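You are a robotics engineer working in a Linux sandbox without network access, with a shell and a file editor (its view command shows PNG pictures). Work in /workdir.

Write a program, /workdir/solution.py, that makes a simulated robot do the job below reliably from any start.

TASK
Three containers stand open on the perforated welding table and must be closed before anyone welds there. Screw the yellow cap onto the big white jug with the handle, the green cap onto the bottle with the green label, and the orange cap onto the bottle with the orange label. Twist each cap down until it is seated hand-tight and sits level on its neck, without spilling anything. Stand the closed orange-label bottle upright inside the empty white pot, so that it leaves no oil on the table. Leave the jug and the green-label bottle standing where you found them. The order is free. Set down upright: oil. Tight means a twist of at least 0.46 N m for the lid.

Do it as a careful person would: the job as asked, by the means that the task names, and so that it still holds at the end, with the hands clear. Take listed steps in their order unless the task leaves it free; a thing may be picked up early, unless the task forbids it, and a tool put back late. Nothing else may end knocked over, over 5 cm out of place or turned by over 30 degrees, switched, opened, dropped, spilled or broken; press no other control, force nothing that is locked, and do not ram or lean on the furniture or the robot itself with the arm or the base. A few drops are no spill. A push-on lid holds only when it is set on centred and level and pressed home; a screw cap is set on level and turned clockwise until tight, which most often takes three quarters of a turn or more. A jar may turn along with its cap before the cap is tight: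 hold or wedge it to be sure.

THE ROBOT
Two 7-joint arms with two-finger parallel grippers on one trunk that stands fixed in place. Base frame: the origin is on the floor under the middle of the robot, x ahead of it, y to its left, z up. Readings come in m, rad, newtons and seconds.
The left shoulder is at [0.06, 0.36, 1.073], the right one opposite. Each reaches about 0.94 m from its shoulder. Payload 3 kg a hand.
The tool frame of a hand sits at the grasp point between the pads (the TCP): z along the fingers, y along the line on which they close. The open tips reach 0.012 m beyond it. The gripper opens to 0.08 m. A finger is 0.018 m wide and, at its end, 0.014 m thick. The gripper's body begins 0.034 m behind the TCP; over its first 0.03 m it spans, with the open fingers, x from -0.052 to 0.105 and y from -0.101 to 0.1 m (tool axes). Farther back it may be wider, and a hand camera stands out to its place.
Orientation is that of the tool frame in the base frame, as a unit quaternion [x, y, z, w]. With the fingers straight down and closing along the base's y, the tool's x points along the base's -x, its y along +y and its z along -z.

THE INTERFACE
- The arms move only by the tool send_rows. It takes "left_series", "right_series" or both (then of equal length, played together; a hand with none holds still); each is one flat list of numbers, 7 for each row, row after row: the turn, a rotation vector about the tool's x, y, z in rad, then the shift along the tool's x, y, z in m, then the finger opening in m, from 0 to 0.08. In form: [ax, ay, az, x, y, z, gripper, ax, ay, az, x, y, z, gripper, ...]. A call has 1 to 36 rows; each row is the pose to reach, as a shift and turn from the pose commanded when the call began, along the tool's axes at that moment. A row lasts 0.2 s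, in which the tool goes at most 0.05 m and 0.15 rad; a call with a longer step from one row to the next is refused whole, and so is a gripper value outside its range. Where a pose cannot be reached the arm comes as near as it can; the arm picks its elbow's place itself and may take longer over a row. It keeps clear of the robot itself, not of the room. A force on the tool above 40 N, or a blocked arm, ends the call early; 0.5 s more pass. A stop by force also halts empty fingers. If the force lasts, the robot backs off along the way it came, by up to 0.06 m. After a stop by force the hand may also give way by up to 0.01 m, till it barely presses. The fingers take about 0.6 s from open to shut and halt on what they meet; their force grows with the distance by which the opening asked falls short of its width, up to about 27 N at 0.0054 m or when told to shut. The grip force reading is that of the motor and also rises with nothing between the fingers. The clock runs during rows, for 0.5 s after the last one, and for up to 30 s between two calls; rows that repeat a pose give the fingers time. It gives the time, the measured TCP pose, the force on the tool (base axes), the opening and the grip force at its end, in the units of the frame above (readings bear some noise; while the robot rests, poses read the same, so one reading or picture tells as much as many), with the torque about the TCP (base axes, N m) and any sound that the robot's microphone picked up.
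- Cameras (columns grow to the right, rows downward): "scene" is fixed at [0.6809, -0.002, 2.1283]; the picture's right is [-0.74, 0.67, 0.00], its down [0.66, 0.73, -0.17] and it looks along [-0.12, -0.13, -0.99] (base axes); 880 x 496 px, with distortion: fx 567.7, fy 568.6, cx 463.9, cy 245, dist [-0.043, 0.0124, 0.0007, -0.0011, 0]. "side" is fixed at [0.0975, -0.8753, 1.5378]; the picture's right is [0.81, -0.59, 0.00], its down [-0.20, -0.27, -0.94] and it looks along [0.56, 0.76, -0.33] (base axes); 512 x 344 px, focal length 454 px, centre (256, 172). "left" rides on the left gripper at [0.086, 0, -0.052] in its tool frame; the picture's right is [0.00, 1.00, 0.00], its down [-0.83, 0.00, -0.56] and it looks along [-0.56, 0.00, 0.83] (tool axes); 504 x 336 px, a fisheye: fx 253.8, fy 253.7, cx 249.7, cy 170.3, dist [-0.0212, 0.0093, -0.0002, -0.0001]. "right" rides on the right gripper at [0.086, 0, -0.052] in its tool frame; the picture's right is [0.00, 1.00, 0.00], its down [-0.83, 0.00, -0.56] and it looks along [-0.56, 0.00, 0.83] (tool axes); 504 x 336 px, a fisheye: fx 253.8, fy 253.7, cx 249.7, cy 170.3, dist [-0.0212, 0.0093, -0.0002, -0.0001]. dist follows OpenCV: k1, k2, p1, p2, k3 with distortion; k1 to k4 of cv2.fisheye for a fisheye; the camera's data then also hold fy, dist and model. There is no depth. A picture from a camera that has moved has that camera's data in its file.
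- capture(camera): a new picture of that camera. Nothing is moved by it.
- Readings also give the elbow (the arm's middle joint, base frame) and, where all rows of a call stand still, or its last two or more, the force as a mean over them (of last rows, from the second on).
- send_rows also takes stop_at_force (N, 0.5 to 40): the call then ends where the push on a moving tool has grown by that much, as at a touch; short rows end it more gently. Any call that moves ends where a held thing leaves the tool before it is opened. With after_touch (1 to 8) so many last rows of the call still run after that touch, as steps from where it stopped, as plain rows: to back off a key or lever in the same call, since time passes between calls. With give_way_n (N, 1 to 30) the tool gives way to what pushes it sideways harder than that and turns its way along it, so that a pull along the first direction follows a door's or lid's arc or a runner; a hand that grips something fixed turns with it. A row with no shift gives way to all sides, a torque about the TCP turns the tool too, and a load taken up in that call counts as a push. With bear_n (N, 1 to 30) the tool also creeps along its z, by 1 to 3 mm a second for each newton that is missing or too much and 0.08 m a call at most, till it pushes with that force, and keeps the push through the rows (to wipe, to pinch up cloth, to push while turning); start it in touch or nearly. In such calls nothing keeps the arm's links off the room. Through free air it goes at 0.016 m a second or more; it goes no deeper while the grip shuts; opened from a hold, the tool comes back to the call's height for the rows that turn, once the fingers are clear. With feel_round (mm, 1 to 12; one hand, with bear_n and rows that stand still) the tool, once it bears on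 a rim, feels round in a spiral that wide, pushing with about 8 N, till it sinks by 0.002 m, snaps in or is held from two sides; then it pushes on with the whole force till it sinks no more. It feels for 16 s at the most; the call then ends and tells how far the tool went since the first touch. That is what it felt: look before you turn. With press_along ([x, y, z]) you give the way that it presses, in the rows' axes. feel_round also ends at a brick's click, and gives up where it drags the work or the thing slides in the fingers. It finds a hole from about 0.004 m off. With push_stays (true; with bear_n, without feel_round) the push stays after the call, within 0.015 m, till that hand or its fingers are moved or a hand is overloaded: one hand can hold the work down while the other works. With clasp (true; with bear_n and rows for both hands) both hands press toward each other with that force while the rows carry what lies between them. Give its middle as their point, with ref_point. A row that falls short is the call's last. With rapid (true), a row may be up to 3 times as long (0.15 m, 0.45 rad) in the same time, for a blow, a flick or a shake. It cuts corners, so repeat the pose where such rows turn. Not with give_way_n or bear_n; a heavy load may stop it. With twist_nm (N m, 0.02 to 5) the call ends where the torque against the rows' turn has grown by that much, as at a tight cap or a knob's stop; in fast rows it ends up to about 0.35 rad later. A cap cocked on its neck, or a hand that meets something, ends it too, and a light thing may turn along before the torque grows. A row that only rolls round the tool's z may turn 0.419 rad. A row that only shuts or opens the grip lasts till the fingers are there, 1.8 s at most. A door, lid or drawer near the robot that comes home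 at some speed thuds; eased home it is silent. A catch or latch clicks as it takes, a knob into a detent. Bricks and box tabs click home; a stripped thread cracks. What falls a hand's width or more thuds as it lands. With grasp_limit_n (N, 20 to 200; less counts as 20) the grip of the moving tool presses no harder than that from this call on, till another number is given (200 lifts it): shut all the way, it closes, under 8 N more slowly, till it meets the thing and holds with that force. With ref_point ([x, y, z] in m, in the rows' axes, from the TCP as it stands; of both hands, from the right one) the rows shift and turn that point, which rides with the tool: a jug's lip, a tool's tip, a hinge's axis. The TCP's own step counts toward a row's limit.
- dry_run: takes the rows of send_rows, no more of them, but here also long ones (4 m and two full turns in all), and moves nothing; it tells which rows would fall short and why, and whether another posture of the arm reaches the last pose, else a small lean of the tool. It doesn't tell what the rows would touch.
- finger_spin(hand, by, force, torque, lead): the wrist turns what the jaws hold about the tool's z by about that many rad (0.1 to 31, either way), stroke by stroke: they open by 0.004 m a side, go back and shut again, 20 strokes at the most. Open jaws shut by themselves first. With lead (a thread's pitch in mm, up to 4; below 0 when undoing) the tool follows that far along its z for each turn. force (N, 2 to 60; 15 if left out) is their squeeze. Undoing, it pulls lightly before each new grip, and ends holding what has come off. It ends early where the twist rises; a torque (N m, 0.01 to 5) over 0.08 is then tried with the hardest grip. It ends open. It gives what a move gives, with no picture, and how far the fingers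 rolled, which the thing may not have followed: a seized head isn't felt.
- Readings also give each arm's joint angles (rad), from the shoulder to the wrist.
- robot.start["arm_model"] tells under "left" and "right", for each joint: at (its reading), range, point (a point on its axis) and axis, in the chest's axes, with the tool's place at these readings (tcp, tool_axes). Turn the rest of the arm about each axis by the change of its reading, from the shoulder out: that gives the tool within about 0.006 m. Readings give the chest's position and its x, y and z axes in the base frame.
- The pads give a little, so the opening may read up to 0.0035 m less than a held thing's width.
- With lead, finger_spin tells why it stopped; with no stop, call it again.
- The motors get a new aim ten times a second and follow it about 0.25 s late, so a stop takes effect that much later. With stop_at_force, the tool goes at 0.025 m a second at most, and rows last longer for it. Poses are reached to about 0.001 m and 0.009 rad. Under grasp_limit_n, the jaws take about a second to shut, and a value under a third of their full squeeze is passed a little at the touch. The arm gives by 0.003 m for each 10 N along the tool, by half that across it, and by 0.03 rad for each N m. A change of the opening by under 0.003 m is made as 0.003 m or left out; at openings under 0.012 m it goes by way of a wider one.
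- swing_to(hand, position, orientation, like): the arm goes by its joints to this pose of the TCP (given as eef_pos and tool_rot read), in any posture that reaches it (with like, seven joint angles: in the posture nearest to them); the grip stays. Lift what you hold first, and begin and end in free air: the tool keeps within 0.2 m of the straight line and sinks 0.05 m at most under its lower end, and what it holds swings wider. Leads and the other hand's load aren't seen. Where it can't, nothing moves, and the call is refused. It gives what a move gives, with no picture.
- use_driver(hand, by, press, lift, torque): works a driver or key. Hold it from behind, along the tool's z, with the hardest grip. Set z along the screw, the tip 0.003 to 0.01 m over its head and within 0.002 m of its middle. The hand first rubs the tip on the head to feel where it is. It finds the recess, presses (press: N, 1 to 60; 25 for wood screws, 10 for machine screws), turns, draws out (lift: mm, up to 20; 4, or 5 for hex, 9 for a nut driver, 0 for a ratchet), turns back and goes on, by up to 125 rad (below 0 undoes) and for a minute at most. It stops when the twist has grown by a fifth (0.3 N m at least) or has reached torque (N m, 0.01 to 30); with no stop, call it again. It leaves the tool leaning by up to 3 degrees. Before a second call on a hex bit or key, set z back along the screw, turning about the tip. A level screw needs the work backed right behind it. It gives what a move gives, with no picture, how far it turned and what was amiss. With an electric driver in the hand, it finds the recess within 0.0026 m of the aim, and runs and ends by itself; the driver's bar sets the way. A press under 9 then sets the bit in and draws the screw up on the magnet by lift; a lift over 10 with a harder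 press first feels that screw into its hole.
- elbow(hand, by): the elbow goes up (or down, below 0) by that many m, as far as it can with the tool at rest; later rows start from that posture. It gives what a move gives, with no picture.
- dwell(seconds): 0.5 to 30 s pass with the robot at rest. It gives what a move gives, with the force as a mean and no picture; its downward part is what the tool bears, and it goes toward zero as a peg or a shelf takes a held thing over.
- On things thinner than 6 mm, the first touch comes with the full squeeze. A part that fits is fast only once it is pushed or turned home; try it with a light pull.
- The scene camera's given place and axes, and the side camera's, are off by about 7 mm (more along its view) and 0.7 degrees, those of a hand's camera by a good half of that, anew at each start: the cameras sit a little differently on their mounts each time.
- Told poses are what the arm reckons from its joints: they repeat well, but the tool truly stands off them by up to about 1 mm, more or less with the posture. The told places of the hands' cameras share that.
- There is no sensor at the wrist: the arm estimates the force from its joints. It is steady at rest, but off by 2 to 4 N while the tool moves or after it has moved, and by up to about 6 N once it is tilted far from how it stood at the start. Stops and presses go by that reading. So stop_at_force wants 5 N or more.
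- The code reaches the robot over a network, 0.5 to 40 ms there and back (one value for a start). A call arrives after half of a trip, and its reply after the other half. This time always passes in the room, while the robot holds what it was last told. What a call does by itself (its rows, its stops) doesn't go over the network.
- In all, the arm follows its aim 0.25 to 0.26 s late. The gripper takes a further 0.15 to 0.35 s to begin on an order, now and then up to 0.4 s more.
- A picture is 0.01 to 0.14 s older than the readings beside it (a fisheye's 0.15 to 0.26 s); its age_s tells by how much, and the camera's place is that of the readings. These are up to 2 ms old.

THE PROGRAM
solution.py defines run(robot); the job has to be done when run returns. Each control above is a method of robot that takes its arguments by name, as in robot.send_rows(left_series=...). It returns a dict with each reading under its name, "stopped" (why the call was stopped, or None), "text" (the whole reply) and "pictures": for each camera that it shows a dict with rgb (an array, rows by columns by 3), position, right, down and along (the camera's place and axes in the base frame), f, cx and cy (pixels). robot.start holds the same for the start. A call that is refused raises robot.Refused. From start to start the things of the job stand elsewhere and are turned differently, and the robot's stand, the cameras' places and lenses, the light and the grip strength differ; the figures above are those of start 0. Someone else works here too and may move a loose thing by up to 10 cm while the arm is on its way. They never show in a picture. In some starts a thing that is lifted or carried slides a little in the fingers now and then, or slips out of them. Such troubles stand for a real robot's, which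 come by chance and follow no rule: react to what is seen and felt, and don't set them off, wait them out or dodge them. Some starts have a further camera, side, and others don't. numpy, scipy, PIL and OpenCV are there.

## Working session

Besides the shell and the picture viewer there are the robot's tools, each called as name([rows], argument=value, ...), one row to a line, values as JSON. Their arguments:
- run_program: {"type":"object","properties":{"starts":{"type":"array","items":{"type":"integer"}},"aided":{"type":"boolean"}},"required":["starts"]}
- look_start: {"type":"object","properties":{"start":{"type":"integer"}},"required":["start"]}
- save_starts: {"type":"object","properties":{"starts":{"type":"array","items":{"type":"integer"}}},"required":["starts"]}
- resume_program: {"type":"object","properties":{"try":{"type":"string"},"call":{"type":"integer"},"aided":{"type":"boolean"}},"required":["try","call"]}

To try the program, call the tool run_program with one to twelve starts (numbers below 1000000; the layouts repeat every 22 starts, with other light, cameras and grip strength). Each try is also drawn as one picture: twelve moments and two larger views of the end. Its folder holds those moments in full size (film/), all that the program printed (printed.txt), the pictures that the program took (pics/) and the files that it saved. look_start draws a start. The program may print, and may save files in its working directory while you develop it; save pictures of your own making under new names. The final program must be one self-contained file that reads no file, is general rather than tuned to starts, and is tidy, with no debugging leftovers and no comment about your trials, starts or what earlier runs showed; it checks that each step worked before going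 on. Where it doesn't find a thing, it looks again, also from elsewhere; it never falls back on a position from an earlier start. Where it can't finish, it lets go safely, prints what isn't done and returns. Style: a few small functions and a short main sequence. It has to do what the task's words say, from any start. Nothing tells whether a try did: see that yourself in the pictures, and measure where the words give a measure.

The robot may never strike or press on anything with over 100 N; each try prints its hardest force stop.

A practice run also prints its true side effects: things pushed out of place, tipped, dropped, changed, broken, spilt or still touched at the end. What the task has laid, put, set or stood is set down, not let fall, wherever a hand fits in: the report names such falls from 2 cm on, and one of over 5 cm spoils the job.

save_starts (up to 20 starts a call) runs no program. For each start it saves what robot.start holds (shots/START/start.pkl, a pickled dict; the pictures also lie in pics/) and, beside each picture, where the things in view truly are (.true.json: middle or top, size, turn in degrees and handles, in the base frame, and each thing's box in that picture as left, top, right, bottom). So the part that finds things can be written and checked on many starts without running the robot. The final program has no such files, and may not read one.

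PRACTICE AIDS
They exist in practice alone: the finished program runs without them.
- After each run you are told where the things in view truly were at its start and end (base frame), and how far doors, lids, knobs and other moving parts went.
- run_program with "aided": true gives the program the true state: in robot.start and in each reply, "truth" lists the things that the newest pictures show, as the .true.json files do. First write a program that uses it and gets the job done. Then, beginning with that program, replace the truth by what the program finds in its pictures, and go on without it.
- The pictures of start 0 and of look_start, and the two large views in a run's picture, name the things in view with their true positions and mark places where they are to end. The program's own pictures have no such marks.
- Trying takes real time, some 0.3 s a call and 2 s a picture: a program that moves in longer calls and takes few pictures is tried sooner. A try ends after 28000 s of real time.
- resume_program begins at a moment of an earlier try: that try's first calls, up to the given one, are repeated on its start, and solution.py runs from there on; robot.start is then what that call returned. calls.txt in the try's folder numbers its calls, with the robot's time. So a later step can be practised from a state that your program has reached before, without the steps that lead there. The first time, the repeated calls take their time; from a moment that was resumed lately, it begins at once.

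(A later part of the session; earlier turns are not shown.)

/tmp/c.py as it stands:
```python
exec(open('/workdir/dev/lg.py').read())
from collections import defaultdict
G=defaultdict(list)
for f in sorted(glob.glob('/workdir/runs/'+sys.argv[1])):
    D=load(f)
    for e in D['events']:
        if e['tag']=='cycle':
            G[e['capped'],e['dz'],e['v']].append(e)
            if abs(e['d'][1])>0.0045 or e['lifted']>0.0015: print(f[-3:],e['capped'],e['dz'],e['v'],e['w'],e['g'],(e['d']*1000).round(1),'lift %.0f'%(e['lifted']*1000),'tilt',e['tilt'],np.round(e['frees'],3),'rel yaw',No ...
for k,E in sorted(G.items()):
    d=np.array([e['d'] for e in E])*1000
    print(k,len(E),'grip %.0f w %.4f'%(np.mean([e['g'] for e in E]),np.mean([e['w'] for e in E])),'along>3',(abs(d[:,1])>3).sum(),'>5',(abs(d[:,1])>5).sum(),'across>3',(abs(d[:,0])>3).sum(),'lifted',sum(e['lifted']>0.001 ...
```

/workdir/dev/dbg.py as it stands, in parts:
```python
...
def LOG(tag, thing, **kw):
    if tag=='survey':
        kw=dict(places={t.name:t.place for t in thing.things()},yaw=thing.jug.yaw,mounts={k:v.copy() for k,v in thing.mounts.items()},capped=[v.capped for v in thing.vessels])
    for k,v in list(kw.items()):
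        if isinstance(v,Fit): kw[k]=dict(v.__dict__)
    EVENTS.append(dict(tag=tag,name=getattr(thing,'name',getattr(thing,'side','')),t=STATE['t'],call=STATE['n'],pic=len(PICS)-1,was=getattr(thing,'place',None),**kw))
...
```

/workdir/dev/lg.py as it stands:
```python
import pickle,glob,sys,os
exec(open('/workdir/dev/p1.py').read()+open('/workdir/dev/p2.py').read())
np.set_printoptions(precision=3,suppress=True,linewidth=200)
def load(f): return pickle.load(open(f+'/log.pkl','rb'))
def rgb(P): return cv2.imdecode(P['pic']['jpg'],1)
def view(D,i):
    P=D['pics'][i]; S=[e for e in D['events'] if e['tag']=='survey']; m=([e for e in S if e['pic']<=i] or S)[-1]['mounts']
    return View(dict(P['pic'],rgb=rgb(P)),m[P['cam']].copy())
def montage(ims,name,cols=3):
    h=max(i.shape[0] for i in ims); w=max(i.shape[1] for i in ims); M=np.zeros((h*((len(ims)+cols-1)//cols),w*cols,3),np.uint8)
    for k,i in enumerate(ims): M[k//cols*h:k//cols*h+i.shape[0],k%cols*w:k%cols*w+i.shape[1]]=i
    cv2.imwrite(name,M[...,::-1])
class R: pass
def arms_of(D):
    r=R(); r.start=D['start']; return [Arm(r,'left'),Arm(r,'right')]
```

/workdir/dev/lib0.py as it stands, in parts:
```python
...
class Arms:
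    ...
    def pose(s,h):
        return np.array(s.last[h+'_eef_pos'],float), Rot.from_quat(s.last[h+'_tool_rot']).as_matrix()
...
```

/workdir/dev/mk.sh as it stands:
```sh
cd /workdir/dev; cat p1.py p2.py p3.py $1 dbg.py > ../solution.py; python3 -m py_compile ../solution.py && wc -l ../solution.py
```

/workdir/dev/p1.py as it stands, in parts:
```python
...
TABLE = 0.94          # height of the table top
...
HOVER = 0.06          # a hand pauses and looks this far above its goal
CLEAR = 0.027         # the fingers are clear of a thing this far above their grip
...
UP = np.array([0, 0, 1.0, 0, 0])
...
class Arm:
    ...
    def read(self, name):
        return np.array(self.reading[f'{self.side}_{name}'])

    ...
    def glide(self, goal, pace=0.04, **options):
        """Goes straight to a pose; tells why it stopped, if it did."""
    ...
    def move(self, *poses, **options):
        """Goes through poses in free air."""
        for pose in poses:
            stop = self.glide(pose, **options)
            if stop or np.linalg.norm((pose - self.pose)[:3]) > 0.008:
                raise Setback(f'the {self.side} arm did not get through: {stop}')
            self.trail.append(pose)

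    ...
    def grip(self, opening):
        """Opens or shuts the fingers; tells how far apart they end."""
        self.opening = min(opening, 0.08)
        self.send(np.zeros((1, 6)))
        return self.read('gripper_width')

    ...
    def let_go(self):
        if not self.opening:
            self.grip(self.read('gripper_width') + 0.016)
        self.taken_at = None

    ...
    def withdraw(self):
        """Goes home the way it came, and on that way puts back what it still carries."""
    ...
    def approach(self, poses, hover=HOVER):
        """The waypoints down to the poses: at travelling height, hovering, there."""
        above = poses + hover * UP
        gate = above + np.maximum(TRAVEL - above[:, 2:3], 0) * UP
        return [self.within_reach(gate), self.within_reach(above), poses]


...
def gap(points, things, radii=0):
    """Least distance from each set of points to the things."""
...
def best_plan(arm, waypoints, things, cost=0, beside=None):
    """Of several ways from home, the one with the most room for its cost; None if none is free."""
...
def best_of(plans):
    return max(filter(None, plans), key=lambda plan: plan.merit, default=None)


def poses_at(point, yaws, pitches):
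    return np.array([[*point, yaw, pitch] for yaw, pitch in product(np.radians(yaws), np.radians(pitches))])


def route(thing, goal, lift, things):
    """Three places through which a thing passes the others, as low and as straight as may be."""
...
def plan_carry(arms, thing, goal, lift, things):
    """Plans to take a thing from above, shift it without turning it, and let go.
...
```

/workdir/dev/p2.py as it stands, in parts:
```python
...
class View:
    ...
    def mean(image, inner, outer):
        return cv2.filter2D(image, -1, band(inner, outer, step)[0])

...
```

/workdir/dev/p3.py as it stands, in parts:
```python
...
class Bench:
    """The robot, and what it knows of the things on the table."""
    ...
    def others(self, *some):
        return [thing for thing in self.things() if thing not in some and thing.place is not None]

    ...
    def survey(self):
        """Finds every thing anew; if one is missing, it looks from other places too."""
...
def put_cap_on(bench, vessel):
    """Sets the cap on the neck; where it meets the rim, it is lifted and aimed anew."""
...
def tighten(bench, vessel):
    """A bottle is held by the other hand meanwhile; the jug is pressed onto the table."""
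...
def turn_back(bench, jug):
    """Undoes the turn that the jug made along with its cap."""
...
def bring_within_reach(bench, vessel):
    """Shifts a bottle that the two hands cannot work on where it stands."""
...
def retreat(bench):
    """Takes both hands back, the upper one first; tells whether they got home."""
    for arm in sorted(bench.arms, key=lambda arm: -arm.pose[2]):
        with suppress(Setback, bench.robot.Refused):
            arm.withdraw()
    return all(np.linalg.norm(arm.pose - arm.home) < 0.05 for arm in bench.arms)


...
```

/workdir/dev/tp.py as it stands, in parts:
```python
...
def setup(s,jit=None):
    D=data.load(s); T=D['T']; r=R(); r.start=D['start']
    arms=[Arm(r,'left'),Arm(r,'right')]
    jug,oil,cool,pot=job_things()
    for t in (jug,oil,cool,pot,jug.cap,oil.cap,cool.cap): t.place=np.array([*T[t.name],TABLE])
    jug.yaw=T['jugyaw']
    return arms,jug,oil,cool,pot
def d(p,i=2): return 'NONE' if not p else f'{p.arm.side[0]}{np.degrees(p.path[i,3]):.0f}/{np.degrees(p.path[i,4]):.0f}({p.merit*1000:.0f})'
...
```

```bash
cd /workdir/dev; ls -d ../runs/*_start{1,23,45,67,89,111}; python3 rep.py '02[68]_start67' survey fetch | cut -c1-250; cat > /tmp/a.py <<'E'
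import sys; sys.path.insert(0,'/workdir/dev')
from tp import *
import pickle
arms,jug,oil,cool,pot=setup(1)
print({t.name:t.place.round(3) for t in (jug,oil,cool,pot,jug.cap,oil.cap,cool.cap)},np.degrees(jug.yaw))
D=pickle.load(open('/workdir/runs/026_start67/log.pkl','rb')); S=[e for e in D['events'] if e['tag']=='survey'][0]; print({k:v.round(3) for k,v in S['places'].items()},np.degrees(S['yaw']))
things=[jug,oil,cool,pot,oil.cap,cool.cap]
print(route(jug.cap,jug.place+[0,0,jug.seat],HOVER,things))
take=poses_at(jug.cap.place+[0,0,jug.cap.grip],range(-180,181,10),(-24,-12,0,12,24,36))
for arm in arms: print(d(best_plan(arm,arm.approach(take),things)))
for t in things+[jug.cap]: t.place=S['places'][t.name]
jug.yaw=S['yaw']; print(d(plan_carry(arms,jug.cap,jug.place+[0,0,jug.seat],HOVER,things)))
E
OMP_NUM_THREADS=1 python3 /tmp/a.py
```

```text
../runs/009_start1
../runs/010_start1
../runs/020_start23
../runs/023_start45
../runs/026_start67
== 026_start67 Setback: there is no free way to carry the yellow cap | t 618.0 cpu 32
  39 c29 p8 survey   yaw 6
  85 c60 p17 survey   yaw 4
  85 c60 p17 fetch orangeC {'arm': 'right', 'pose': [10.0, 12.0]}
 229 c172 p21 fetch oil {'arm': 'left', 'pose': [-20.0, 24.0]}
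 297 c218 p32 survey   yaw 4
 297 c218 p32 fetch greenC {'arm': 'left', 'pose': [-80.0, -24.0]}
 474 c357 p45 survey   yaw 4
 474 c357 p45 fetch yellowC {'arm': 'right', 'pose': [120.0, -24.0]}
 618 c478 p57 survey   yaw 8
{'jug': array([ 0.681, -0.285,  0.94 ]), 'orange-label bottle': array([ 0.732, -0.076,  0.94 ]), 'green-label bottle': array([0.584, 0.218, 0.94 ]), 'pot': array([0.73 , 0.286, 0.94 ]), 'yellow cap': array([ 0.64, -0.14,  0.94]), 'orange cap': array([ 0.65, -0.02,  0.94]), 'green cap': array([0.65, 0.1 , 0.94])} 16.0
{'yellow cap': array([ 0.639, -0.139,  0.94 ]), 'orange cap': array([ 0.648, -0.019,  0.94 ]), 'green cap': array([0.648, 0.101, 0.94 ]), 'pot': array([0.727, 0.288, 0.94 ]), 'green-label bottle': array([0.582, 0.219, 0.94 ]), 'orange-label bottle': array([ 0.73 , -0.075,  0.94 ]), 'jug': array([ 0.67 , -0.285,  0.94 ])} 6.000000000000001
[[ 0.64       -0.14        1.2524    ]
 [ 0.64665385 -0.19916667  1.2524    ]
 [ 0.681      -0.285       1.2524    ]]
l-100/0(5)
NONE
NONEls: cannot access '../runs/*_start89': No such file or directory
ls: cannot access '../runs/*_start111': No such file or directory
```

```bash
cd /workdir; cat > dev/e28.py <<'E'

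def experiment(robot):
    bench = Bench(robot); retreat(bench)
    bench.survey()
    oil, jug = bench.oil, bench.jug
    def truth(name, cam):
        T = robot.capture(camera=cam)['truth']; PICS.pop()
        b = [t for t in T if t['name'] == name][0]
        lid = [t for t in T if t['name'] == 'lid' and np.linalg.norm(np.subtract(t['centre'], b['centre'])[:2]) < 0.02]
        return np.array(b['centre']), b['yaw'], b['tilt'], lid[0]['yaw'] if lid else np.nan
    J0 = truth('grease remover jug', 'scene')
    put_cap_on(bench, jug); tighten(bench, jug)
    J1 = truth('grease remover jug', 'scene')
    jug.was_yaw = jug.yaw + 0.45; turn_back(bench, jug)
    J2 = truth('grease remover jug', 'scene')
    for J in J1, J2: print('jug moved', ((J[0] - J0[0]) * 1000).round(), 'turned', J[1] - J0[1], 'lid turn', (J[1] - J0[1] - J[3] - 90) % 360)
    bring_within_reach(bench, oil)
    rng = np.random.default_rng(int(oil.place[0] * 1e6))
    put_cap_on(bench, oil)
    try: tighten(bench, oil)
    except Setback:
        bring_within_reach(bench, oil); tighten(bench, oil)
    take = poses_at(oil.place + [0, 0, oil.grip], range(-180, 181, 10), (-18, 18))
    plan = best_of(best_plan(arm, arm.approach(take), bench.others(oil)) for arm in bench.arms)
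    arm, (gate, hover, pose) = plan.arm, plan.path
    arm.opening = oil.width + 0.02
    arm.move(gate, hover); c = c0 = truth('gear oil bottle', arm.side)[0]
    for k in range(36):
        take = np.r_[c[:2] + rng.normal(0, 0.0006, 2), TABLE + oil.grip + rng.normal(0, 0.0005), pose[3] + rng.uniform(-0.25, 0.25), pose[4]]
        arm.opening = oil.width + 0.02
        arm.glide(take + CLEAR * UP); arm.glide(take); w = float(arm.grip(0)); g = float(arm.read('grasp_force'))
        take[:2] += 0.2 * (c0 - c)[:2]
        arm.glide(take + 0.012 * UP); arm.glide(take - 0.0025 * UP)
        at = arm.pose.copy(); arm.let_go()
        arm.glide(at + CLEAR * UP)
        c, _, tilt, _ = truth('gear oil bottle', arm.side)
        d = Rotation.from_euler('z', -at[3]).apply(c - at[:3])[:2]
        LOG('cycle', oil, capped=True, dz=0, v='lean', w=w, g=g, d=d, lifted=c[2] - c0[2], tilt=tilt, frees=[], yaw=np.degrees(at[3]), before=(0, 0))
        if c[2] - c0[2] > 0.003: print('hanging at', k); return
    arm.trail = [gate, arm.pose + CLEAR * UP]; arm.withdraw()
E
sh dev/mk.sh e28.py
```

```text
1054 ../solution.py
```

run_program(starts=[120,121,122,123,124,125,126,127,128,129,130,131], aided=true)

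```text
start 120: the program ran to its end; ended at 660 s after 636 calls; force stops 0; side effects: none; picture: runs/037_start120/film.png
truly, at the start (base frame, m): grease remover jug middle [0.74, -0.508, 1.074], turned 105.0 degrees; coolant concentrate bottle middle [0.647, 0.233, 1.039], turned 167.0 degrees; gear oil bottle middle [0.811, 0.012, 1.029], turned -176.0 degrees; drip pot top [0.811, 0.217, 0.944], turned -89.0 degrees
truly, at the end (base frame, m): grease remover jug middle [0.734, -0.503, 1.074], turned 111.0 degrees; coolant concentrate bottle middle [0.647, 0.233, 1.039], turned 167.0 degrees; gear oil bottle middle [0.74, 0.071, 1.029], turned -171.0 degrees; drip pot top [0.811, 0.217, 0.944], turned -89.0 degrees
jug moved [-4.  3.  0.] turned -20.0 lid turn nan
jug moved [-6.  5.  0.] turned 6.0 lid turn nan
t 660.1 cpu 14

start 121: the program ran to its end; ended at 605 s after 568 calls; force stops 0; side effects: none; picture: runs/037_start121/film.png
truly, at the start (base frame, m): grease remover jug middle [0.608, -0.332, 1.074], turned 32.0 degrees; coolant concentrate bottle middle [0.498, 0.28, 1.039], turned -106.0 degrees; gear oil bottle middle [0.683, 0.061, 1.029], turned 78.0 degrees; drip pot top [0.657, 0.336, 0.944], turned -143.0 degrees
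truly, at the end (base frame, m): grease remover jug middle [0.607, -0.331, 1.074], turned 55.0 degrees; coolant concentrate bottle middle [0.498, 0.28, 1.039], turned -106.0 degrees; gear oil bottle middle [0.68, 0.059, 1.029], turned 79.0 degrees; drip pot top [0.657, 0.336, 0.944], turned -143.0 degrees; lid middle [0.607, -0.331, 1.201], turned 24.0 degrees
jug moved [0. 1. 0.] turned -3.0 lid turn 269.0
jug moved [-1.  1.  0.] turned 23.0 lid turn 269.0
t 605.1 cpu 11

start 122: the program ran to its end; ended at 594 s after 576 calls; force stops 0; side effects: none; picture: runs/037_start122/film.png
truly, at the start (base frame, m): grease remover jug middle [0.656, -0.465, 1.074], turned -62.0 degrees; coolant concentrate bottle middle [0.796, 0.139, 1.039], turned -87.0 degrees; gear oil bottle middle [0.73, -0.094, 1.029], turned -62.0 degrees; drip pot top [0.603, 0.263, 0.944], turned -91.0 degrees
truly, at the end (base frame, m): grease remover jug middle [0.655, -0.465, 1.074], turned -44.0 degrees; coolant concentrate bottle middle [0.796, 0.139, 1.039], turned -87.0 degrees; gear oil bottle middle [0.73, -0.092, 1.029], turned -63.0 degrees; drip pot top [0.603, 0.263, 0.944], turned -91.0 degrees; lid middle [0.655, -0.465, 1.2], turned 10.0 degrees
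jug moved [-1.  1.  0.] turned -8.0 lid turn 278.0
jug moved [-1.  0.  0.] turned 18.0 lid turn 278.0
t 593.6 cpu 11

start 123: the program ran to its end; ended at 577 s after 576 calls; force stops 0; side effects: none; picture: runs/037_start123/film.png
truly, at the start (base frame, m): grease remover jug middle [0.497, -0.372, 1.074], turned -118.0 degrees; coolant concentrate bottle middle [0.714, 0.276, 1.039], turned -84.0 degrees; gear oil bottle middle [0.607, 0.064, 1.029], turned 130.0 degrees; drip pot top [0.52, 0.442, 0.944], turned 67.0 degrees
truly, at the end (base frame, m): grease remover jug middle [0.495, -0.373, 1.074], turned -96.0 degrees; coolant concentrate bottle middle [0.714, 0.276, 1.039], turned -84.0 degrees; gear oil bottle middle [0.604, 0.065, 1.029], turned 133.0 degrees; drip pot top [0.52, 0.442, 0.944], turned 67.0 degrees; lid middle [0.495, -0.373, 1.201], turned 24.0 degrees
jug moved [-2. -2.  0.] turned -4.0 lid turn 268.0
jug moved [-2. -1.  0.] turned 22.0 lid turn 268.0
t 576.8 cpu 12

start 124: the program ran to its end; ended at 578 s after 575 calls; force stops 0; side effects: none; picture: runs/037_start124/film.png
truly, at the start (base frame, m): grease remover jug middle [0.539, -0.535, 1.074], turned 12.0 degrees; coolant concentrate bottle middle [0.618, 0.085, 1.039], turned 128.0 degrees; gear oil bottle middle [0.56, -0.062, 1.029], turned -47.0 degrees; drip pot top [0.607, 0.365, 0.944], turned -57.0 degrees; lid middle [0.45, 0.0, 0.948], turned -90.0 degrees
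truly, at the end (base frame, m): grease remover jug middle [0.538, -0.534, 1.074], turned 34.0 degrees; coolant concentrate bottle middle [0.618, 0.085, 1.039], turned 128.0 degrees; gear oil bottle middle [0.564, -0.065, 1.029], turned -41.0 degrees; drip pot top [0.607, 0.365, 0.944], turned -57.0 degrees; lid middle [0.538, -0.534, 1.2], turned 22.0 degrees; lid middle [0.564, -0.065, 1.114], turned 13.0 degrees
jug moved [0. 1. 0.] turned -4.0 lid turn 270.0
jug moved [-1.  1.  0.] turned 22.0 lid turn 270.0
t 578.0 cpu 11

start 125: the program ran to its end; ended at 621 s after 602 calls; force stops 0; side effects: none; picture: runs/037_start125/film.png
truly, at the start (base frame, m): grease remover jug middle [0.637, -0.579, 1.074], turned -32.0 degrees; coolant concentrate bottle middle [0.643, -0.028, 1.039], turned 167.0 degrees; gear oil bottle middle [0.776, -0.019, 1.029], turned 114.0 degrees; drip pot top [0.496, 0.152, 0.944], turned -96.0 degrees
truly, at the end (base frame, m): grease remover jug middle [0.638, -0.578, 1.074], turned -13.0 degrees; coolant concentrate bottle middle [0.643, -0.028, 1.039], turned 167.0 degrees; gear oil bottle middle [0.64, -0.135, 1.029], turned 115.0 degrees; drip pot top [0.496, 0.152, 0.944], turned -96.0 degrees; lid middle [0.638, -0.578, 1.2], turned 19.0 degrees; lid middle [0.64, -0.135, 1.114], turned 12.0 degrees
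jug moved [1. 1. 0.] turned -7.0 lid turn 270.0
jug moved [1. 1. 0.] turned 19.0 lid turn 270.0
t 620.9 cpu 13

start 126: the program ran to its end; ended at 637 s after 614 calls; force stops 0; side effects: none; picture: runs/037_start126/film.png
truly, at the start (base frame, m): grease remover jug middle [0.576, -0.253, 1.074], turned 8.0 degrees; coolant concentrate bottle middle [0.385, 0.166, 1.039], turned 168.0 degrees; gear oil bottle middle [0.677, -0.095, 1.029], turned -25.0 degrees; drip pot top [0.562, 0.184, 0.944], turned -72.0 degrees; drip pot middle [0.562, 0.184, 0.975], turned -72.0 degrees; lid middle [0.45, 0.0, 0.948], turned -90.0 degrees
truly, at the end (base frame, m): grease remover jug middle [0.573, -0.253, 1.074], turned 24.0 degrees; coolant concentrate bottle middle [0.385, 0.166, 1.039], turned 168.0 degrees; gear oil bottle middle [0.661, -0.067, 1.029], turned -25.0 degrees; drip pot top [0.562, 0.184, 0.944], turned -72.0 degrees; lid middle [0.573, -0.253, 1.201], turned 20.0 degrees
jug moved [-2.  0.  0.] turned -10.0 lid turn 267.0
jug moved [-3.  0.  0.] turned 16.0 lid turn 266.0
t 636.7 cpu 12

start 127: the program ran to its end; ended at 595 s after 573 calls; force stops 0; side effects: none; picture: runs/037_start127/film.png
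truly, at the start (base frame, m): grease remover jug middle [0.628, -0.455, 1.074], turned 92.0 degrees; coolant concentrate bottle middle [0.646, 0.143, 1.039], turned 148.0 degrees; gear oil bottle middle [0.651, -0.113, 1.029], turned 46.0 degrees; drip pot top [0.536, 0.322, 0.944], turned 138.0 degrees; lid middle [0.5, 0.05, 0.948], turned -90.0 degrees
truly, at the end (base frame, m): grease remover jug middle [0.625, -0.453, 1.074], turned 116.0 degrees; coolant concentrate bottle middle [0.646, 0.143, 1.039], turned 148.0 degrees; gear oil bottle middle [0.654, -0.112, 1.029], turned 42.0 degrees; drip pot top [0.536, 0.322, 0.944], turned 138.0 degrees; lid middle [0.625, -0.453, 1.201], turned 27.0 degrees
jug moved [-1.  0.  0.] turned -2.0 lid turn 267.0
jug moved [-3.  2.  0.] turned 24.0 lid turn 267.0
t 594.5 cpu 12

start 128: the program ran to its end; ended at 617 s after 599 calls; force stops 0; side effects: none; picture: runs/037_start128/film.png
truly, at the start (base frame, m): grease remover jug middle [0.675, -0.408, 1.074], turned 76.0 degrees; coolant concentrate bottle middle [0.687, 0.082, 1.039], turned -84.0 degrees; gear oil bottle middle [0.671, -0.08, 1.029], turned -10.0 degrees; drip pot top [0.564, 0.384, 0.944], turned 96.0 degrees
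truly, at the end (base frame, m): grease remover jug middle [0.678, -0.41, 1.074], turned 85.0 degrees; coolant concentrate bottle middle [0.687, 0.082, 1.039], turned -84.0 degrees; gear oil bottle middle [0.672, -0.08, 1.029], turned -18.0 degrees; drip pot top [0.564, 0.384, 0.944], turned 96.0 degrees; lid middle [0.678, -0.41, 1.2], turned 8.0 degrees
jug moved [ 3. -1.  0.] turned -17.0 lid turn 271.0
jug moved [ 3. -2.  0.] turned 9.0 lid turn 271.0
t 616.6 cpu 11

start 129: the program ran to its end; ended at 604 s after 572 calls; force stops 0; side effects: none; picture: runs/037_start129/film.png
truly, at the start (base frame, m): grease remover jug middle [0.59, -0.461, 1.074], turned 109.0 degrees; coolant concentrate bottle middle [0.615, 0.022, 1.039], turned -122.0 degrees; gear oil bottle middle [0.682, -0.114, 1.029], turned -146.0 degrees; drip pot top [0.508, 0.304, 0.944], turned 79.0 degrees
truly, at the end (base frame, m): grease remover jug middle [0.591, -0.461, 1.074], turned 133.0 degrees; coolant concentrate bottle middle [0.615, 0.022, 1.039], turned -122.0 degrees; gear oil bottle middle [0.686, -0.112, 1.029], turned -151.0 degrees; drip pot top [0.508, 0.304, 0.944], turned 79.0 degrees; lid middle [0.591, -0.461, 1.201], turned 20.0 degrees
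jug moved [0. 0. 0.] turned -1.0 lid turn 274.0
jug moved [1. 0. 0.] turned 24.0 lid turn 274.0
t 604.0 cpu 11

start 130: the program ran to its end; ended at 595 s after 582 calls; force stops 0; side effects: none; picture: runs/037_start130/film.png
truly, at the start (base frame, m): grease remover jug middle [0.547, -0.377, 1.074], turned 134.0 degrees; coolant concentrate bottle middle [0.43, 0.195, 1.039], turned 103.0 degrees; gear oil bottle middle [0.619, -0.008, 1.029], turned -137.0 degrees; drip pot top [0.49, 0.381, 0.944], turned -124.0 degrees
truly, at the end (base frame, m): grease remover jug middle [0.544, -0.376, 1.074], turned 151.0 degrees; coolant concentrate bottle middle [0.43, 0.195, 1.039], turned 103.0 degrees; gear oil bottle middle [0.62, -0.006, 1.029], turned -137.0 degrees; drip pot top [0.49, 0.381, 0.944], turned -124.0 degrees; lid middle [0.544, -0.376, 1.2], turned 16.0 degrees
jug moved [-2.  1.  0.] turned -9.0 lid turn 271.0
jug moved [-3.  1.  0.] turned 17.0 lid turn 271.0
t 594.8 cpu 12

start 131: the program ran to its end; ended at 616 s after 585 calls; force stops 0; side effects: none; picture: runs/037_start131/film.png
truly, at the start (base frame, m): grease remover jug middle [0.595, -0.426, 1.074], turned 157.0 degrees; coolant concentrate bottle middle [0.65, 0.039, 1.039], turned -70.0 degrees; gear oil bottle middle [0.685, -0.091, 1.029], turned -157.0 degrees; drip pot top [0.745, 0.269, 0.944], turned 101.0 degrees
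truly, at the end (base frame, m): grease remover jug middle [0.593, -0.426, 1.074], turned 179.0 degrees; coolant concentrate bottle middle [0.65, 0.039, 1.039], turned -70.0 degrees; gear oil bottle middle [0.688, -0.092, 1.029], turned -154.0 degrees; drip pot top [0.745, 0.269, 0.944], turned 101.0 degrees; lid middle [0.593, -0.426, 1.201], turned 26.0 degrees
jug moved [-2.  0.  0.] turned -3.0 lid turn 266.0
jug moved [-2.  0.  0.] turned 22.0 lid turn 266.0
t 615.5 cpu 12
```

```bash
cd /workdir; python3 /tmp/c.py '037_*' | cut -c1-200; python3 dev/rep.py '037_*' stroke stop lowered | grep -v "== " | awk '/stroke/{n++; if(n%2==0)print; next} {if(/stop/)print}' | cut -c1-200; python3 - <<'E'
import pickle,glob,numpy as np
d=[]
for f in sorted(glob.glob('/workdir/runs/037*/log.pkl')):
    E=pickle.load(open(f,'rb'))['events']
    print([round(float(e['last']),2) for e in E if e['tag']=='stroke'][1::2],[round(e['high']*1000,1) for e in E if e['tag']=='lowered'])
    d+=[e['d'] for e in E if e['tag']=='cycle']
d=np.array(d)*1000; print(d.mean(0),d.std(0),abs(d).max(0))
E
```

```text
(True, 0, 'lean') 432 grip 34 w 0.0374 along>3 3 >5 0 across>3 4 lifted 0
 168 c157 p15 stroke right idle 0.19 grip 28 dz -3.1 [-0.6  1.9 30.2] 44 mean -0.07 -3 -3 -1 11 6 35 34 46 23 59 58 60
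 352 c322 p22 stroke left idle -0.00 grip 29 dz -1.4 [0.2 0.4 8.6] 41 mean 0.03 -3 0 -2 -1 -8 7 18 41 53 48 58 71
 137 c121 p11 stroke right idle 0.10 grip 31 dz -2.4 [-2.5 -0.3 30.1] 40 mean 0.04 -2 4 10 2 -16 4 5 14 48 57 58 56
 289 c254 p16 stroke left idle -0.02 grip 31 dz -2.3 [ 2.9 -5.3  6.6] 40 mean 0.03 8 6 6 3 1 4 6 18 37 64 65 60
 140 c126 p11 stroke right idle -0.03 grip 38 dz -2.8 [-4.6  2.5 29.1] 44 mean 0.01 -2 -12 2 30 32 36 37 50 54 56 38 78
 287 c262 p16 stroke right idle -0.10 grip 39 dz -1.5 [ 0.6 -0.5  6.8] 43 mean 0.02 16 3 6 16 -1 22 -1 14 52 57 50 60
 132 c121 p11 stroke right idle 0.07 grip 32 dz -2.4 [-5.3  0.1 30.1] 40 mean 0.06 8 12 6 5 4 -4 1 20 48 54 59 64
 281 c262 p16 stroke right idle 0.08 grip 32 dz -1.6 [-0.9 -1.1  7.6] 42 mean 0.03 -7 -8 -6 -4 -5 4 28 32 33 40 68 73
 134 c121 p11 stroke right idle 0.01 grip 37 dz -1.5 [-3.1  1.7 29.1] 40 mean 0.01 12 -2 2 -6 6 -3 -6 14 20 40 58 76
 281 c261 p16 stroke right idle 0.03 grip 37 dz -1.1 [0.1 1.3 6.7] 41 mean -0.02 6 1 7 -2 -6 -1 23 43 38 58 62 58
 141 c126 p11 stroke right idle -0.02 grip 32 dz -5.1 [ 0.6  0.2 26.4] 45 mean 0.03 1 -8 16 44 54 53 51 10 54 51 53 72
 315 c287 p17 stroke right idle -0.04 grip 31 dz -2.3 [-0.5 -1.6  6.5] 42 mean -0.01 -3 8 9 4 11 26 25 45 40 64 58 54
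 151 c140 p13 stroke right idle -0.08 grip 38 dz -2.5 [-0.8 -2.4 29.2] 43 mean 0.01 9 -6 -0 -2 26 27 38 49 45 46 57 72
 326 c301 p19 stroke left idle -0.04 grip 38 dz -1.3 [1.0 1.3 7.0] 41 mean -0.01 -3 -1 -1 2 8 6 28 46 40 45 50 71
 139 c123 p11 stroke right idle -0.09 grip 30 dz -2.2 [ 1.2 -3.1 28.7] 41 mean 0.02 26 6 12 11 -2 20 -2 4 14 50 54 65
 288 c258 p16 stroke right idle -0.07 grip 30 dz -2.3 [1.8 0.1 7.7] 41 mean -0.05 12 14 -3 -2 6 -3 9 40 49 57 52 63
 141 c128 p11 stroke right idle 0.06 grip 33 dz -1.8 [ 0.6 -2.8 29.2] 46 mean 0.00 -3 10 34 34 48 54 55 44 56 50 53 62
 311 c285 p19 stroke right idle -0.03 grip 33 dz -1.1 [ 3.2 -4.4  9.6] 39 mean 0.02 3 9 2 2 14 2 -7 0 19 60 55 64
 137 c122 p11 stroke right idle -0.03 grip 35 dz -2.4 [-3.7  2.0 27.9] 41 mean 0.06 1 1 4 19 17 13 27 31 51 55 51 72
 290 c258 p16 stroke right idle 0.04 grip 35 dz -2.3 [-1.3 -0.5  6.8] 43 mean 0.02 7 -5 2 1 24 25 31 46 50 48 64 67
 142 c129 p11 stroke right idle 0.17 grip 37 dz -1.9 [-2.2 -1.1 29.7] 47 mean 0.09 5 6 3 26 38 42 42 32 49 55 49 76
 290 c268 p16 stroke right idle 0.28 grip 38 dz -1.6 [ 2.7 -0.3 10.2] 40 mean -0.07 -21 -10 -18 -12 -4 -12 -8 13 47 39 63 66
 141 c124 p11 stroke right idle 0.09 grip 37 dz -3.0 [ 1.0 -2.8 26.5] 42 mean 0.04 -5 -7 8 2 11 29 33 32 33 46 58 83
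 304 c270 p17 stroke right idle 0.11 grip 37 dz -0.7 [ 4.4 -1.9  8.9] 44 mean -0.01 2 2 8 5 24 22 32 48 40 45 66 72
[0.25, 0.86] [np.float64(16.9), np.float64(16.6), np.float64(16.4), np.float64(16.4), np.float64(1.1), np.float64(0.2), np.float64(10.3), np.float64(-0.1)]
[0.38, 0.76] [np.float64(0.5), np.float64(0.2)]
[0.14, 0.83] [np.float64(0.7), np.float64(0.8)]
[0.46, 0.68] [np.float64(0.2), np.float64(0.3)]
[0.35, 0.87] [np.float64(0.4), np.float64(0.3)]
[0.23, 0.58] [np.float64(0.7), np.float64(0.1), np.float64(0.0)]
[0.27, 0.74] [np.float64(16.2), np.float64(16.9), np.float64(0.7), np.float64(-0.2), np.float64(0.7)]
[0.77, 0.47] [np.float64(0.8), np.float64(0.5)]
[0.2, 0.59] [np.float64(0.3), np.float64(9.4), np.float64(9.7), np.float64(9.3), np.float64(0.0)]
[0.69, 0.83] [np.float64(0.6), np.float64(0.2)]
[0.27, 0.56] [np.float64(1.0), np.float64(0.3)]
[0.64, 0.6] [np.float64(0.4), np.float64(9.5), np.float64(0.6)]
[ 0.12591855 -0.00283591] [1.1568764  0.91841266] [3.76376899 3.4481399 ]
```

```bash
cd /workdir; cat > dev/e29.py <<'E'

_work_on = work_on
SHIFTED = set()
def work_on(bench, vessel):
    if vessel not in SHIFTED:
        SHIFTED.add(vessel)
        rng = np.random.default_rng(int(vessel.place[0] * 1e7))
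        thing = bench.pot if vessel is bench.oil and rng.random() < 0.7 else [vessel, vessel.cap][rng.integers(2)]
        for _ in range(200):
            far, angle = rng.uniform(0.02, 0.1), rng.uniform(0, 6.3)
            spot = thing.place + [far * np.cos(angle), far * np.sin(angle), 0]
            if gap(spot[None], bench.others(thing), thing.radius) > 0.03:
                print('shifted belief of', thing.name, ((spot - thing.place) * 1000).round()[:2], 'at', STATE['t']); thing.place = spot; break
    _work_on(bench, vessel)
E
sh dev/mk.sh e29.py
```

```text
1028 ../solution.py
```

run_program(starts=[132,133,134,135,136,137,138,139,140,141,142,147], aided=true)

```text
start 132: the program ran to its end; ended at 824 s after 675 calls; force stops 0; side effects: none; picture: runs/038_start132/film.png
truly, at the start (base frame, m): grease remover jug middle [0.629, -0.417, 1.074], turned 46.0 degrees; coolant concentrate bottle middle [0.649, -0.023, 1.039], turned -102.0 degrees; gear oil bottle middle [0.766, -0.036, 1.029], turned -153.0 degrees; drip pot top [0.667, 0.196, 0.944], turned -113.0 degrees
truly, at the end (base frame, m): grease remover jug middle [0.63, -0.416, 1.074], turned 42.0 degrees; coolant concentrate bottle middle [0.648, -0.023, 1.039], turned -103.0 degrees; gear oil bottle middle [0.666, 0.196, 1.033], turned -155.0 degrees; lid middle [0.63, -0.416, 1.2], turned -1.0 degrees; lid middle [0.666, 0.196, 1.118], turned 6.0 degrees
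shifted belief of jug [ 44. -50.] at 40.0
Setback: the jug is not where it was
shifted belief of orange cap [ 39. -31.] at 136.2
Setback: the orange cap is not where it was
shifted belief of green cap [-96. -27.] at 215.2
Setback: the green cap is not where it was
t 823.9 cpu 52

start 133: the program ran to its end; ended at 821 s after 630 calls; force stops 0; side effects: none; picture: runs/038_start133/film.png
truly, at the start (base frame, m): grease remover jug middle [0.681, -0.285, 1.074], turned 16.0 degrees; coolant concentrate bottle middle [0.584, 0.218, 1.039], turned 167.0 degrees; gear oil bottle middle [0.732, -0.076, 1.029], turned 69.0 degrees; drip pot top [0.73, 0.286, 0.944], turned -8.0 degrees
truly, at the end (base frame, m): grease remover jug middle [0.681, -0.285, 1.074], turned 16.0 degrees; coolant concentrate bottle middle [0.584, 0.216, 1.039], turned 167.0 degrees; gear oil bottle middle [0.726, 0.289, 1.033], turned 69.0 degrees; lid middle [0.584, 0.216, 1.133], turned 0.0 degrees
shifted belief of yellow cap [ 28. -23.] at 41.5
Setback: there is no free way to carry the yellow cap
shifted belief of pot [10. 43.] at 86.0
Setback: the orange-label bottle did not come down all the way
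shifted belief of green cap [ 16. -15.] at 307.7
Setback: the green cap is not where it was
Setback: there is no free way to carry the yellow cap
Setback: the right arm did not get through: stopped in row 7 (right hand): the held thing left the tool; the commanded pose is now the measured one
Setback: there is no free way to carry the yellow cap
Setback: there is no free way to carry the yellow cap
Not done: the jug is not tightly closed.
t 820.8 cpu 65

start 134: the program ran to its end; ended at 852 s after 691 calls; force stops 0; side effects: none; picture: runs/038_start134/film.png
truly, at the start (base frame, m): grease remover jug middle [0.604, -0.509, 1.074], turned -176.0 degrees; coolant concentrate bottle middle [0.648, -0.05, 1.039], turned 144.0 degrees; gear oil bottle middle [0.715, -0.214, 1.029], turned 180.0 degrees; drip pot top [0.622, 0.135, 0.944], turned 173.0 degrees
truly, at the end (base frame, m): grease remover jug middle [0.604, -0.508, 1.074], turned 174.0 degrees; coolant concentrate bottle middle [0.649, -0.051, 1.039], turned 142.0 degrees; gear oil bottle middle [0.622, 0.135, 1.033], turned 180.0 degrees; lid middle [0.604, -0.508, 1.2], turned -10.0 degrees; lid middle [0.622, 0.135, 1.118], turned 2.0 degrees
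shifted belief of jug [15. 13.] at 38.3
Setback: the jug is not where it was
shifted belief of pot [40. 40.] at 134.1
Setback: the orange-label bottle did not come down all the way
shifted belief of green cap [-13. -41.] at 377.4
Setback: the green cap is not where it was
t 852.1 cpu 53

start 135: the program ran to its end; ended at 1047 s after 844 calls; force stops 0; side effects: concentrate was pushed out of place; picture: runs/038_start135/film.png
truly, at the start (base frame, m): grease remover jug middle [0.551, -0.526, 1.074], turned -159.0 degrees; coolant concentrate bottle middle [0.715, 0.039, 1.039], turned -14.0 degrees; gear oil bottle middle [0.608, -0.081, 1.029], turned -165.0 degrees; drip pot top [0.495, 0.138, 0.944], turned 138.0 degrees
truly, at the end (base frame, m): grease remover jug middle [0.55, -0.526, 1.074], turned -161.0 degrees; coolant concentrate bottle middle [0.783, 0.086, 1.042], turned -18.0 degrees; gear oil bottle middle [0.493, 0.141, 1.033], turned -163.0 degrees; lid middle [0.55, -0.526, 1.2], turned -2.0 degrees; lid middle [0.493, 0.141, 1.118], turned 7.0 degrees
shifted belief of jug [-31.  35.] at 42.2
Setback: the jug is not where it was
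shifted belief of pot [-29.  50.] at 135.1
Setback: the orange-label bottle did not come down all the way
shifted belief of green-label bottle [40. 27.] at 353.2
Setback: the green-label bottle is not where it was
Setback: the green-label bottle is not where it was
Not done: the green-label bottle is not back in its place.
t 1046.5 cpu 69

start 136: the program ran to its end; ended at 766 s after 638 calls; force stops 0; side effects: none; picture: runs/038_start136/film.png
truly, at the start (base frame, m): grease remover jug middle [0.552, -0.434, 1.074], turned -33.0 degrees; coolant concentrate bottle middle [0.693, 0.038, 1.039], turned 101.0 degrees; gear oil bottle middle [0.654, -0.135, 1.029], turned 179.0 degrees; drip pot top [0.536, 0.189, 0.944], turned -174.0 degrees
truly, at the end (base frame, m): grease remover jug middle [0.551, -0.436, 1.074], turned -36.0 degrees; coolant concentrate bottle middle [0.693, 0.039, 1.039], turned 101.0 degrees; gear oil bottle middle [0.532, 0.19, 1.033], turned -179.0 degrees; lid middle [0.551, -0.436, 1.2], turned -16.0 degrees; lid middle [0.532, 0.19, 1.118], turned 6.0 degrees
shifted belief of yellow cap [-30. -73.] at 40.2
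Setback: the yellow cap is not where it was
shifted belief of pot [-77.  52.] at 96.7
shifted belief of green cap [ 11. -36.] at 306.9
Setback: the green cap is not where it was
t 766.4 cpu 50

start 137: the program ran to its end; ended at 823 s after 697 calls; force stops 0; side effects: none; picture: runs/038_start137/film.png
truly, at the start (base frame, m): grease remover jug middle [0.575, -0.492, 1.074], turned -125.0 degrees; coolant concentrate bottle middle [0.592, -0.013, 1.039], turned -157.0 degrees; gear oil bottle middle [0.715, 0.01, 1.029], turned -168.0 degrees; drip pot top [0.554, 0.264, 0.944], turned 104.0 degrees; lid middle [0.5, 0.0, 0.948], turned -90.0 degrees; drip pot middle [0.554, 0.264, 0.975], turned 104.0 degrees; lid middle [0.49, -0.24, 0.951], turned -90.0 degrees
truly, at the end (base frame, m): grease remover jug middle [0.573, -0.49, 1.074], turned -138.0 degrees; coolant concentrate bottle middle [0.591, -0.011, 1.039], turned -156.0 degrees; gear oil bottle middle [0.556, 0.271, 1.033], turned -164.0 degrees; lid middle [0.573, -0.49, 1.201], turned -8.0 degrees; lid middle [0.556, 0.271, 1.118], turned 7.0 degrees
truly, parts that move: gas flow knob turns from 0 (shut) to 160 (open) degrees: 80 at the start, 80 to 80 on the way, 80 at the end
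shifted belief of jug [ 8. 24.] at 37.7
Setback: the jug is not where it was
shifted belief of pot [39.  9.] at 130.6
Setback: the orange-label bottle did not come down all the way
shifted belief of green cap [-22.  17.] at 367.5
Setback: the green cap is not where it was
t 823.5 cpu 51

start 138: the program ran to its end; ended at 888 s after 719 calls; force stops 0; side effects: none; picture: runs/038_start138/film.png
truly, at the start (base frame, m): grease remover jug middle [0.622, -0.535, 1.074], turned 44.0 degrees; coolant concentrate bottle middle [0.759, 0.069, 1.039], turned 60.0 degrees; gear oil bottle middle [0.727, -0.092, 1.029], turned 13.0 degrees; drip pot top [0.592, 0.219, 0.944], turned 174.0 degrees
truly, at the end (base frame, m): grease remover jug middle [0.623, -0.533, 1.074], turned 40.0 degrees; coolant concentrate bottle middle [0.696, 0.066, 1.039], turned 61.0 degrees; gear oil bottle middle [0.59, 0.221, 1.033], turned 15.0 degrees; lid middle [0.59, 0.221, 1.118], turned 3.0 degrees; lid middle [0.623, -0.533, 1.201], turned 0.0 degrees
shifted belief of yellow cap [-57.  26.] at 39.4
Setback: the yellow cap is not where it was
shifted belief of pot [-53.   1.] at 96.5
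Setback: the orange-label bottle did not come down all the way
shifted belief of green cap [39.  8.] at 318.9
Setback: the green cap is not where it was
Setback: the green-label bottle is out of reach
Setback: the green-label bottle did not come down all the way
Setback: there is no free way to carry the green cap
Setback: there is no free way to carry the green cap
Not done: the green-label bottle is not tightly closed.
t 888.2 cpu 70

start 139: the program ran to its end; ended at 849 s after 690 calls; force stops 0; side effects: none; picture: runs/038_start139/film.png
truly, at the start (base frame, m): grease remover jug middle [0.482, -0.512, 1.074], turned -99.0 degrees; coolant concentrate bottle middle [0.44, 0.082, 1.039], turned -1.0 degrees; gear oil bottle middle [0.619, -0.162, 1.029], turned -104.0 degrees; drip pot top [0.454, 0.23, 0.944], turned -18.0 degrees; drip pot middle [0.454, 0.23, 0.975], turned -18.0 degrees; lid middle [0.45, 0.0, 0.948], turned -90.0 degrees
truly, at the end (base frame, m): grease remover jug middle [0.478, -0.511, 1.074], turned -93.0 degrees; coolant concentrate bottle middle [0.44, 0.08, 1.039], turned 0.0 degrees; gear oil bottle middle [0.453, 0.231, 1.033], turned -102.0 degrees; lid middle [0.478, -0.511, 1.2], turned 6.0 degrees; lid middle [0.453, 0.231, 1.118], turned 7.0 degrees; lid middle [0.44, 0.08, 1.133], turned 0.0 degrees
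truly, parts that move: gas flow knob turns from 0 (shut) to 160 (open) degrees: 80 at the start, 80 to 80 on the way, 80 at the end
shifted belief of yellow cap [65. 33.] at 38.3
Setback: the yellow cap is not where it was
shifted belief of pot [38.  3.] at 92.5
Setback: the orange-label bottle did not come down all the way
shifted belief of green cap [ 18. -16.] at 316.2
Setback: the green cap is not where it was
t 849.2 cpu 54

start 140: the program ran to its end; ended at 881 s after 699 calls; force stops 0; side effects: none; picture: runs/038_start140/film.png
truly, at the start (base frame, m): grease remover jug middle [0.689, -0.389, 1.074], turned 92.0 degrees; coolant concentrate bottle middle [0.733, 0.168, 1.039], turned -34.0 degrees; gear oil bottle middle [0.662, -0.169, 1.029], turned -3.0 degrees; drip pot top [0.584, 0.372, 0.944], turned -99.0 degrees
truly, at the end (base frame, m): grease remover jug middle [0.689, -0.388, 1.074], turned 91.0 degrees; coolant concentrate bottle middle [0.732, 0.169, 1.039], turned -33.0 degrees; gear oil bottle middle [0.58, 0.374, 1.033], turned -2.0 degrees; drip pot top [0.584, 0.372, 0.944], turned -99.0 degrees; lid middle [0.58, 0.374, 1.117], turned 0.0 degrees; lid middle [0.689, -0.388, 1.201], turned 0.0 degrees
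truly, parts that move: gas flow knob turns from 0 (shut) to 160 (open) degrees: 80 at the start, 80 to 80 on the way, 80 at the end
shifted belief of jug [-87.  18.] at 42.1
Setback: the jug is not where it was
shifted belief of orange cap [-58.  43.] at 138.8
Setback: the orange cap is not where it was
shifted belief of green-label bottle [-52.  -9.] at 194.3
Setback: the green-label bottle is not where it was
t 880.9 cpu 52

start 141: the program ran to its end; ended at 952 s after 752 calls; force stops 0; side effects: none; picture: runs/038_start141/film.png
truly, at the start (base frame, m): grease remover jug middle [0.709, -0.525, 1.074], turned -14.0 degrees; coolant concentrate bottle middle [0.753, 0.046, 1.039], turned 52.0 degrees; gear oil bottle middle [0.818, -0.092, 1.029], turned 29.0 degrees; drip pot top [0.686, 0.352, 0.944], turned 139.0 degrees
truly, at the end (base frame, m): grease remover jug middle [0.707, -0.521, 1.074], turned -13.0 degrees; coolant concentrate bottle middle [0.755, 0.047, 1.039], turned 48.0 degrees; gear oil bottle middle [0.685, 0.353, 1.033], turned 28.0 degrees; drip pot top [0.686, 0.352, 0.944], turned 139.0 degrees; lid middle [0.685, 0.353, 1.117], turned -2.0 degrees; lid middle [0.707, -0.521, 1.201], turned 9.0 degrees
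truly, parts that move: gas flow knob turns from 0 (shut) to 160 (open) degrees: 80 at the start, 80 to 80 on the way, 80 at the end
shifted belief of yellow cap [-58. -13.] at 40.9
Setback: the yellow cap is not where it was
shifted belief of pot [-58. -32.] at 95.3
Setback: the orange-label bottle did not come down all the way
shifted belief of green cap [-57. -15.] at 353.5
Setback: the green cap is not where it was
t 952.3 cpu 57

start 142: the program ran to its end; ended at 830 s after 671 calls; force stops 0; side effects: none; picture: runs/038_start142/film.png
truly, at the start (base frame, m): grease remover jug middle [0.74, -0.508, 1.074], turned 105.0 degrees; coolant concentrate bottle middle [0.647, 0.233, 1.039], turned 167.0 degrees; gear oil bottle middle [0.811, 0.012, 1.029], turned -176.0 degrees; drip pot top [0.811, 0.217, 0.944], turned -89.0 degrees
truly, at the end (base frame, m): grease remover jug middle [0.737, -0.507, 1.074], turned 94.0 degrees; coolant concentrate bottle middle [0.638, 0.261, 1.039], turned 167.0 degrees; gear oil bottle middle [0.808, 0.217, 1.033], turned -177.0 degrees; lid middle [0.638, 0.261, 1.133], turned -1.0 degrees
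shifted belief of yellow cap [-52.  30.] at 40.8
Setback: the yellow cap is not where it was
shifted belief of orange cap [-35.  41.] at 95.3
Setback: the orange cap is not where it was
shifted belief of green-label bottle [-10.  29.] at 179.7
Setback: the green-label bottle is not where it was
t 829.5 cpu 55

start 147: the program ran to its end; ended at 794 s after 673 calls; force stops 0; side effects: none; picture: runs/038_start147/film.png
truly, at the start (base frame, m): grease remover jug middle [0.637, -0.579, 1.074], turned -32.0 degrees; coolant concentrate bottle middle [0.643, -0.028, 1.039], turned 167.0 degrees; gear oil bottle middle [0.776, -0.019, 1.029], turned 114.0 degrees; drip pot top [0.496, 0.152, 0.944], turned -96.0 degrees
truly, at the end (base frame, m): grease remover jug middle [0.639, -0.581, 1.074], turned -35.0 degrees; coolant concentrate bottle middle [0.641, -0.027, 1.039], turned 166.0 degrees; gear oil bottle middle [0.493, 0.154, 1.033], turned 115.0 degrees; lid middle [0.493, 0.154, 1.118], turned 5.0 degrees; lid middle [0.639, -0.581, 1.2], turned -4.0 degrees
shifted belief of yellow cap [43. 18.] at 37.9
Setback: the yellow cap is not where it was
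shifted belief of pot [-51. -44.] at 91.2
Setback: the orange-label bottle did not come down all the way
shifted belief of green cap [-49.   3.] at 336.3
Setback: the green cap is not where it was
t 793.6 cpu 51
```

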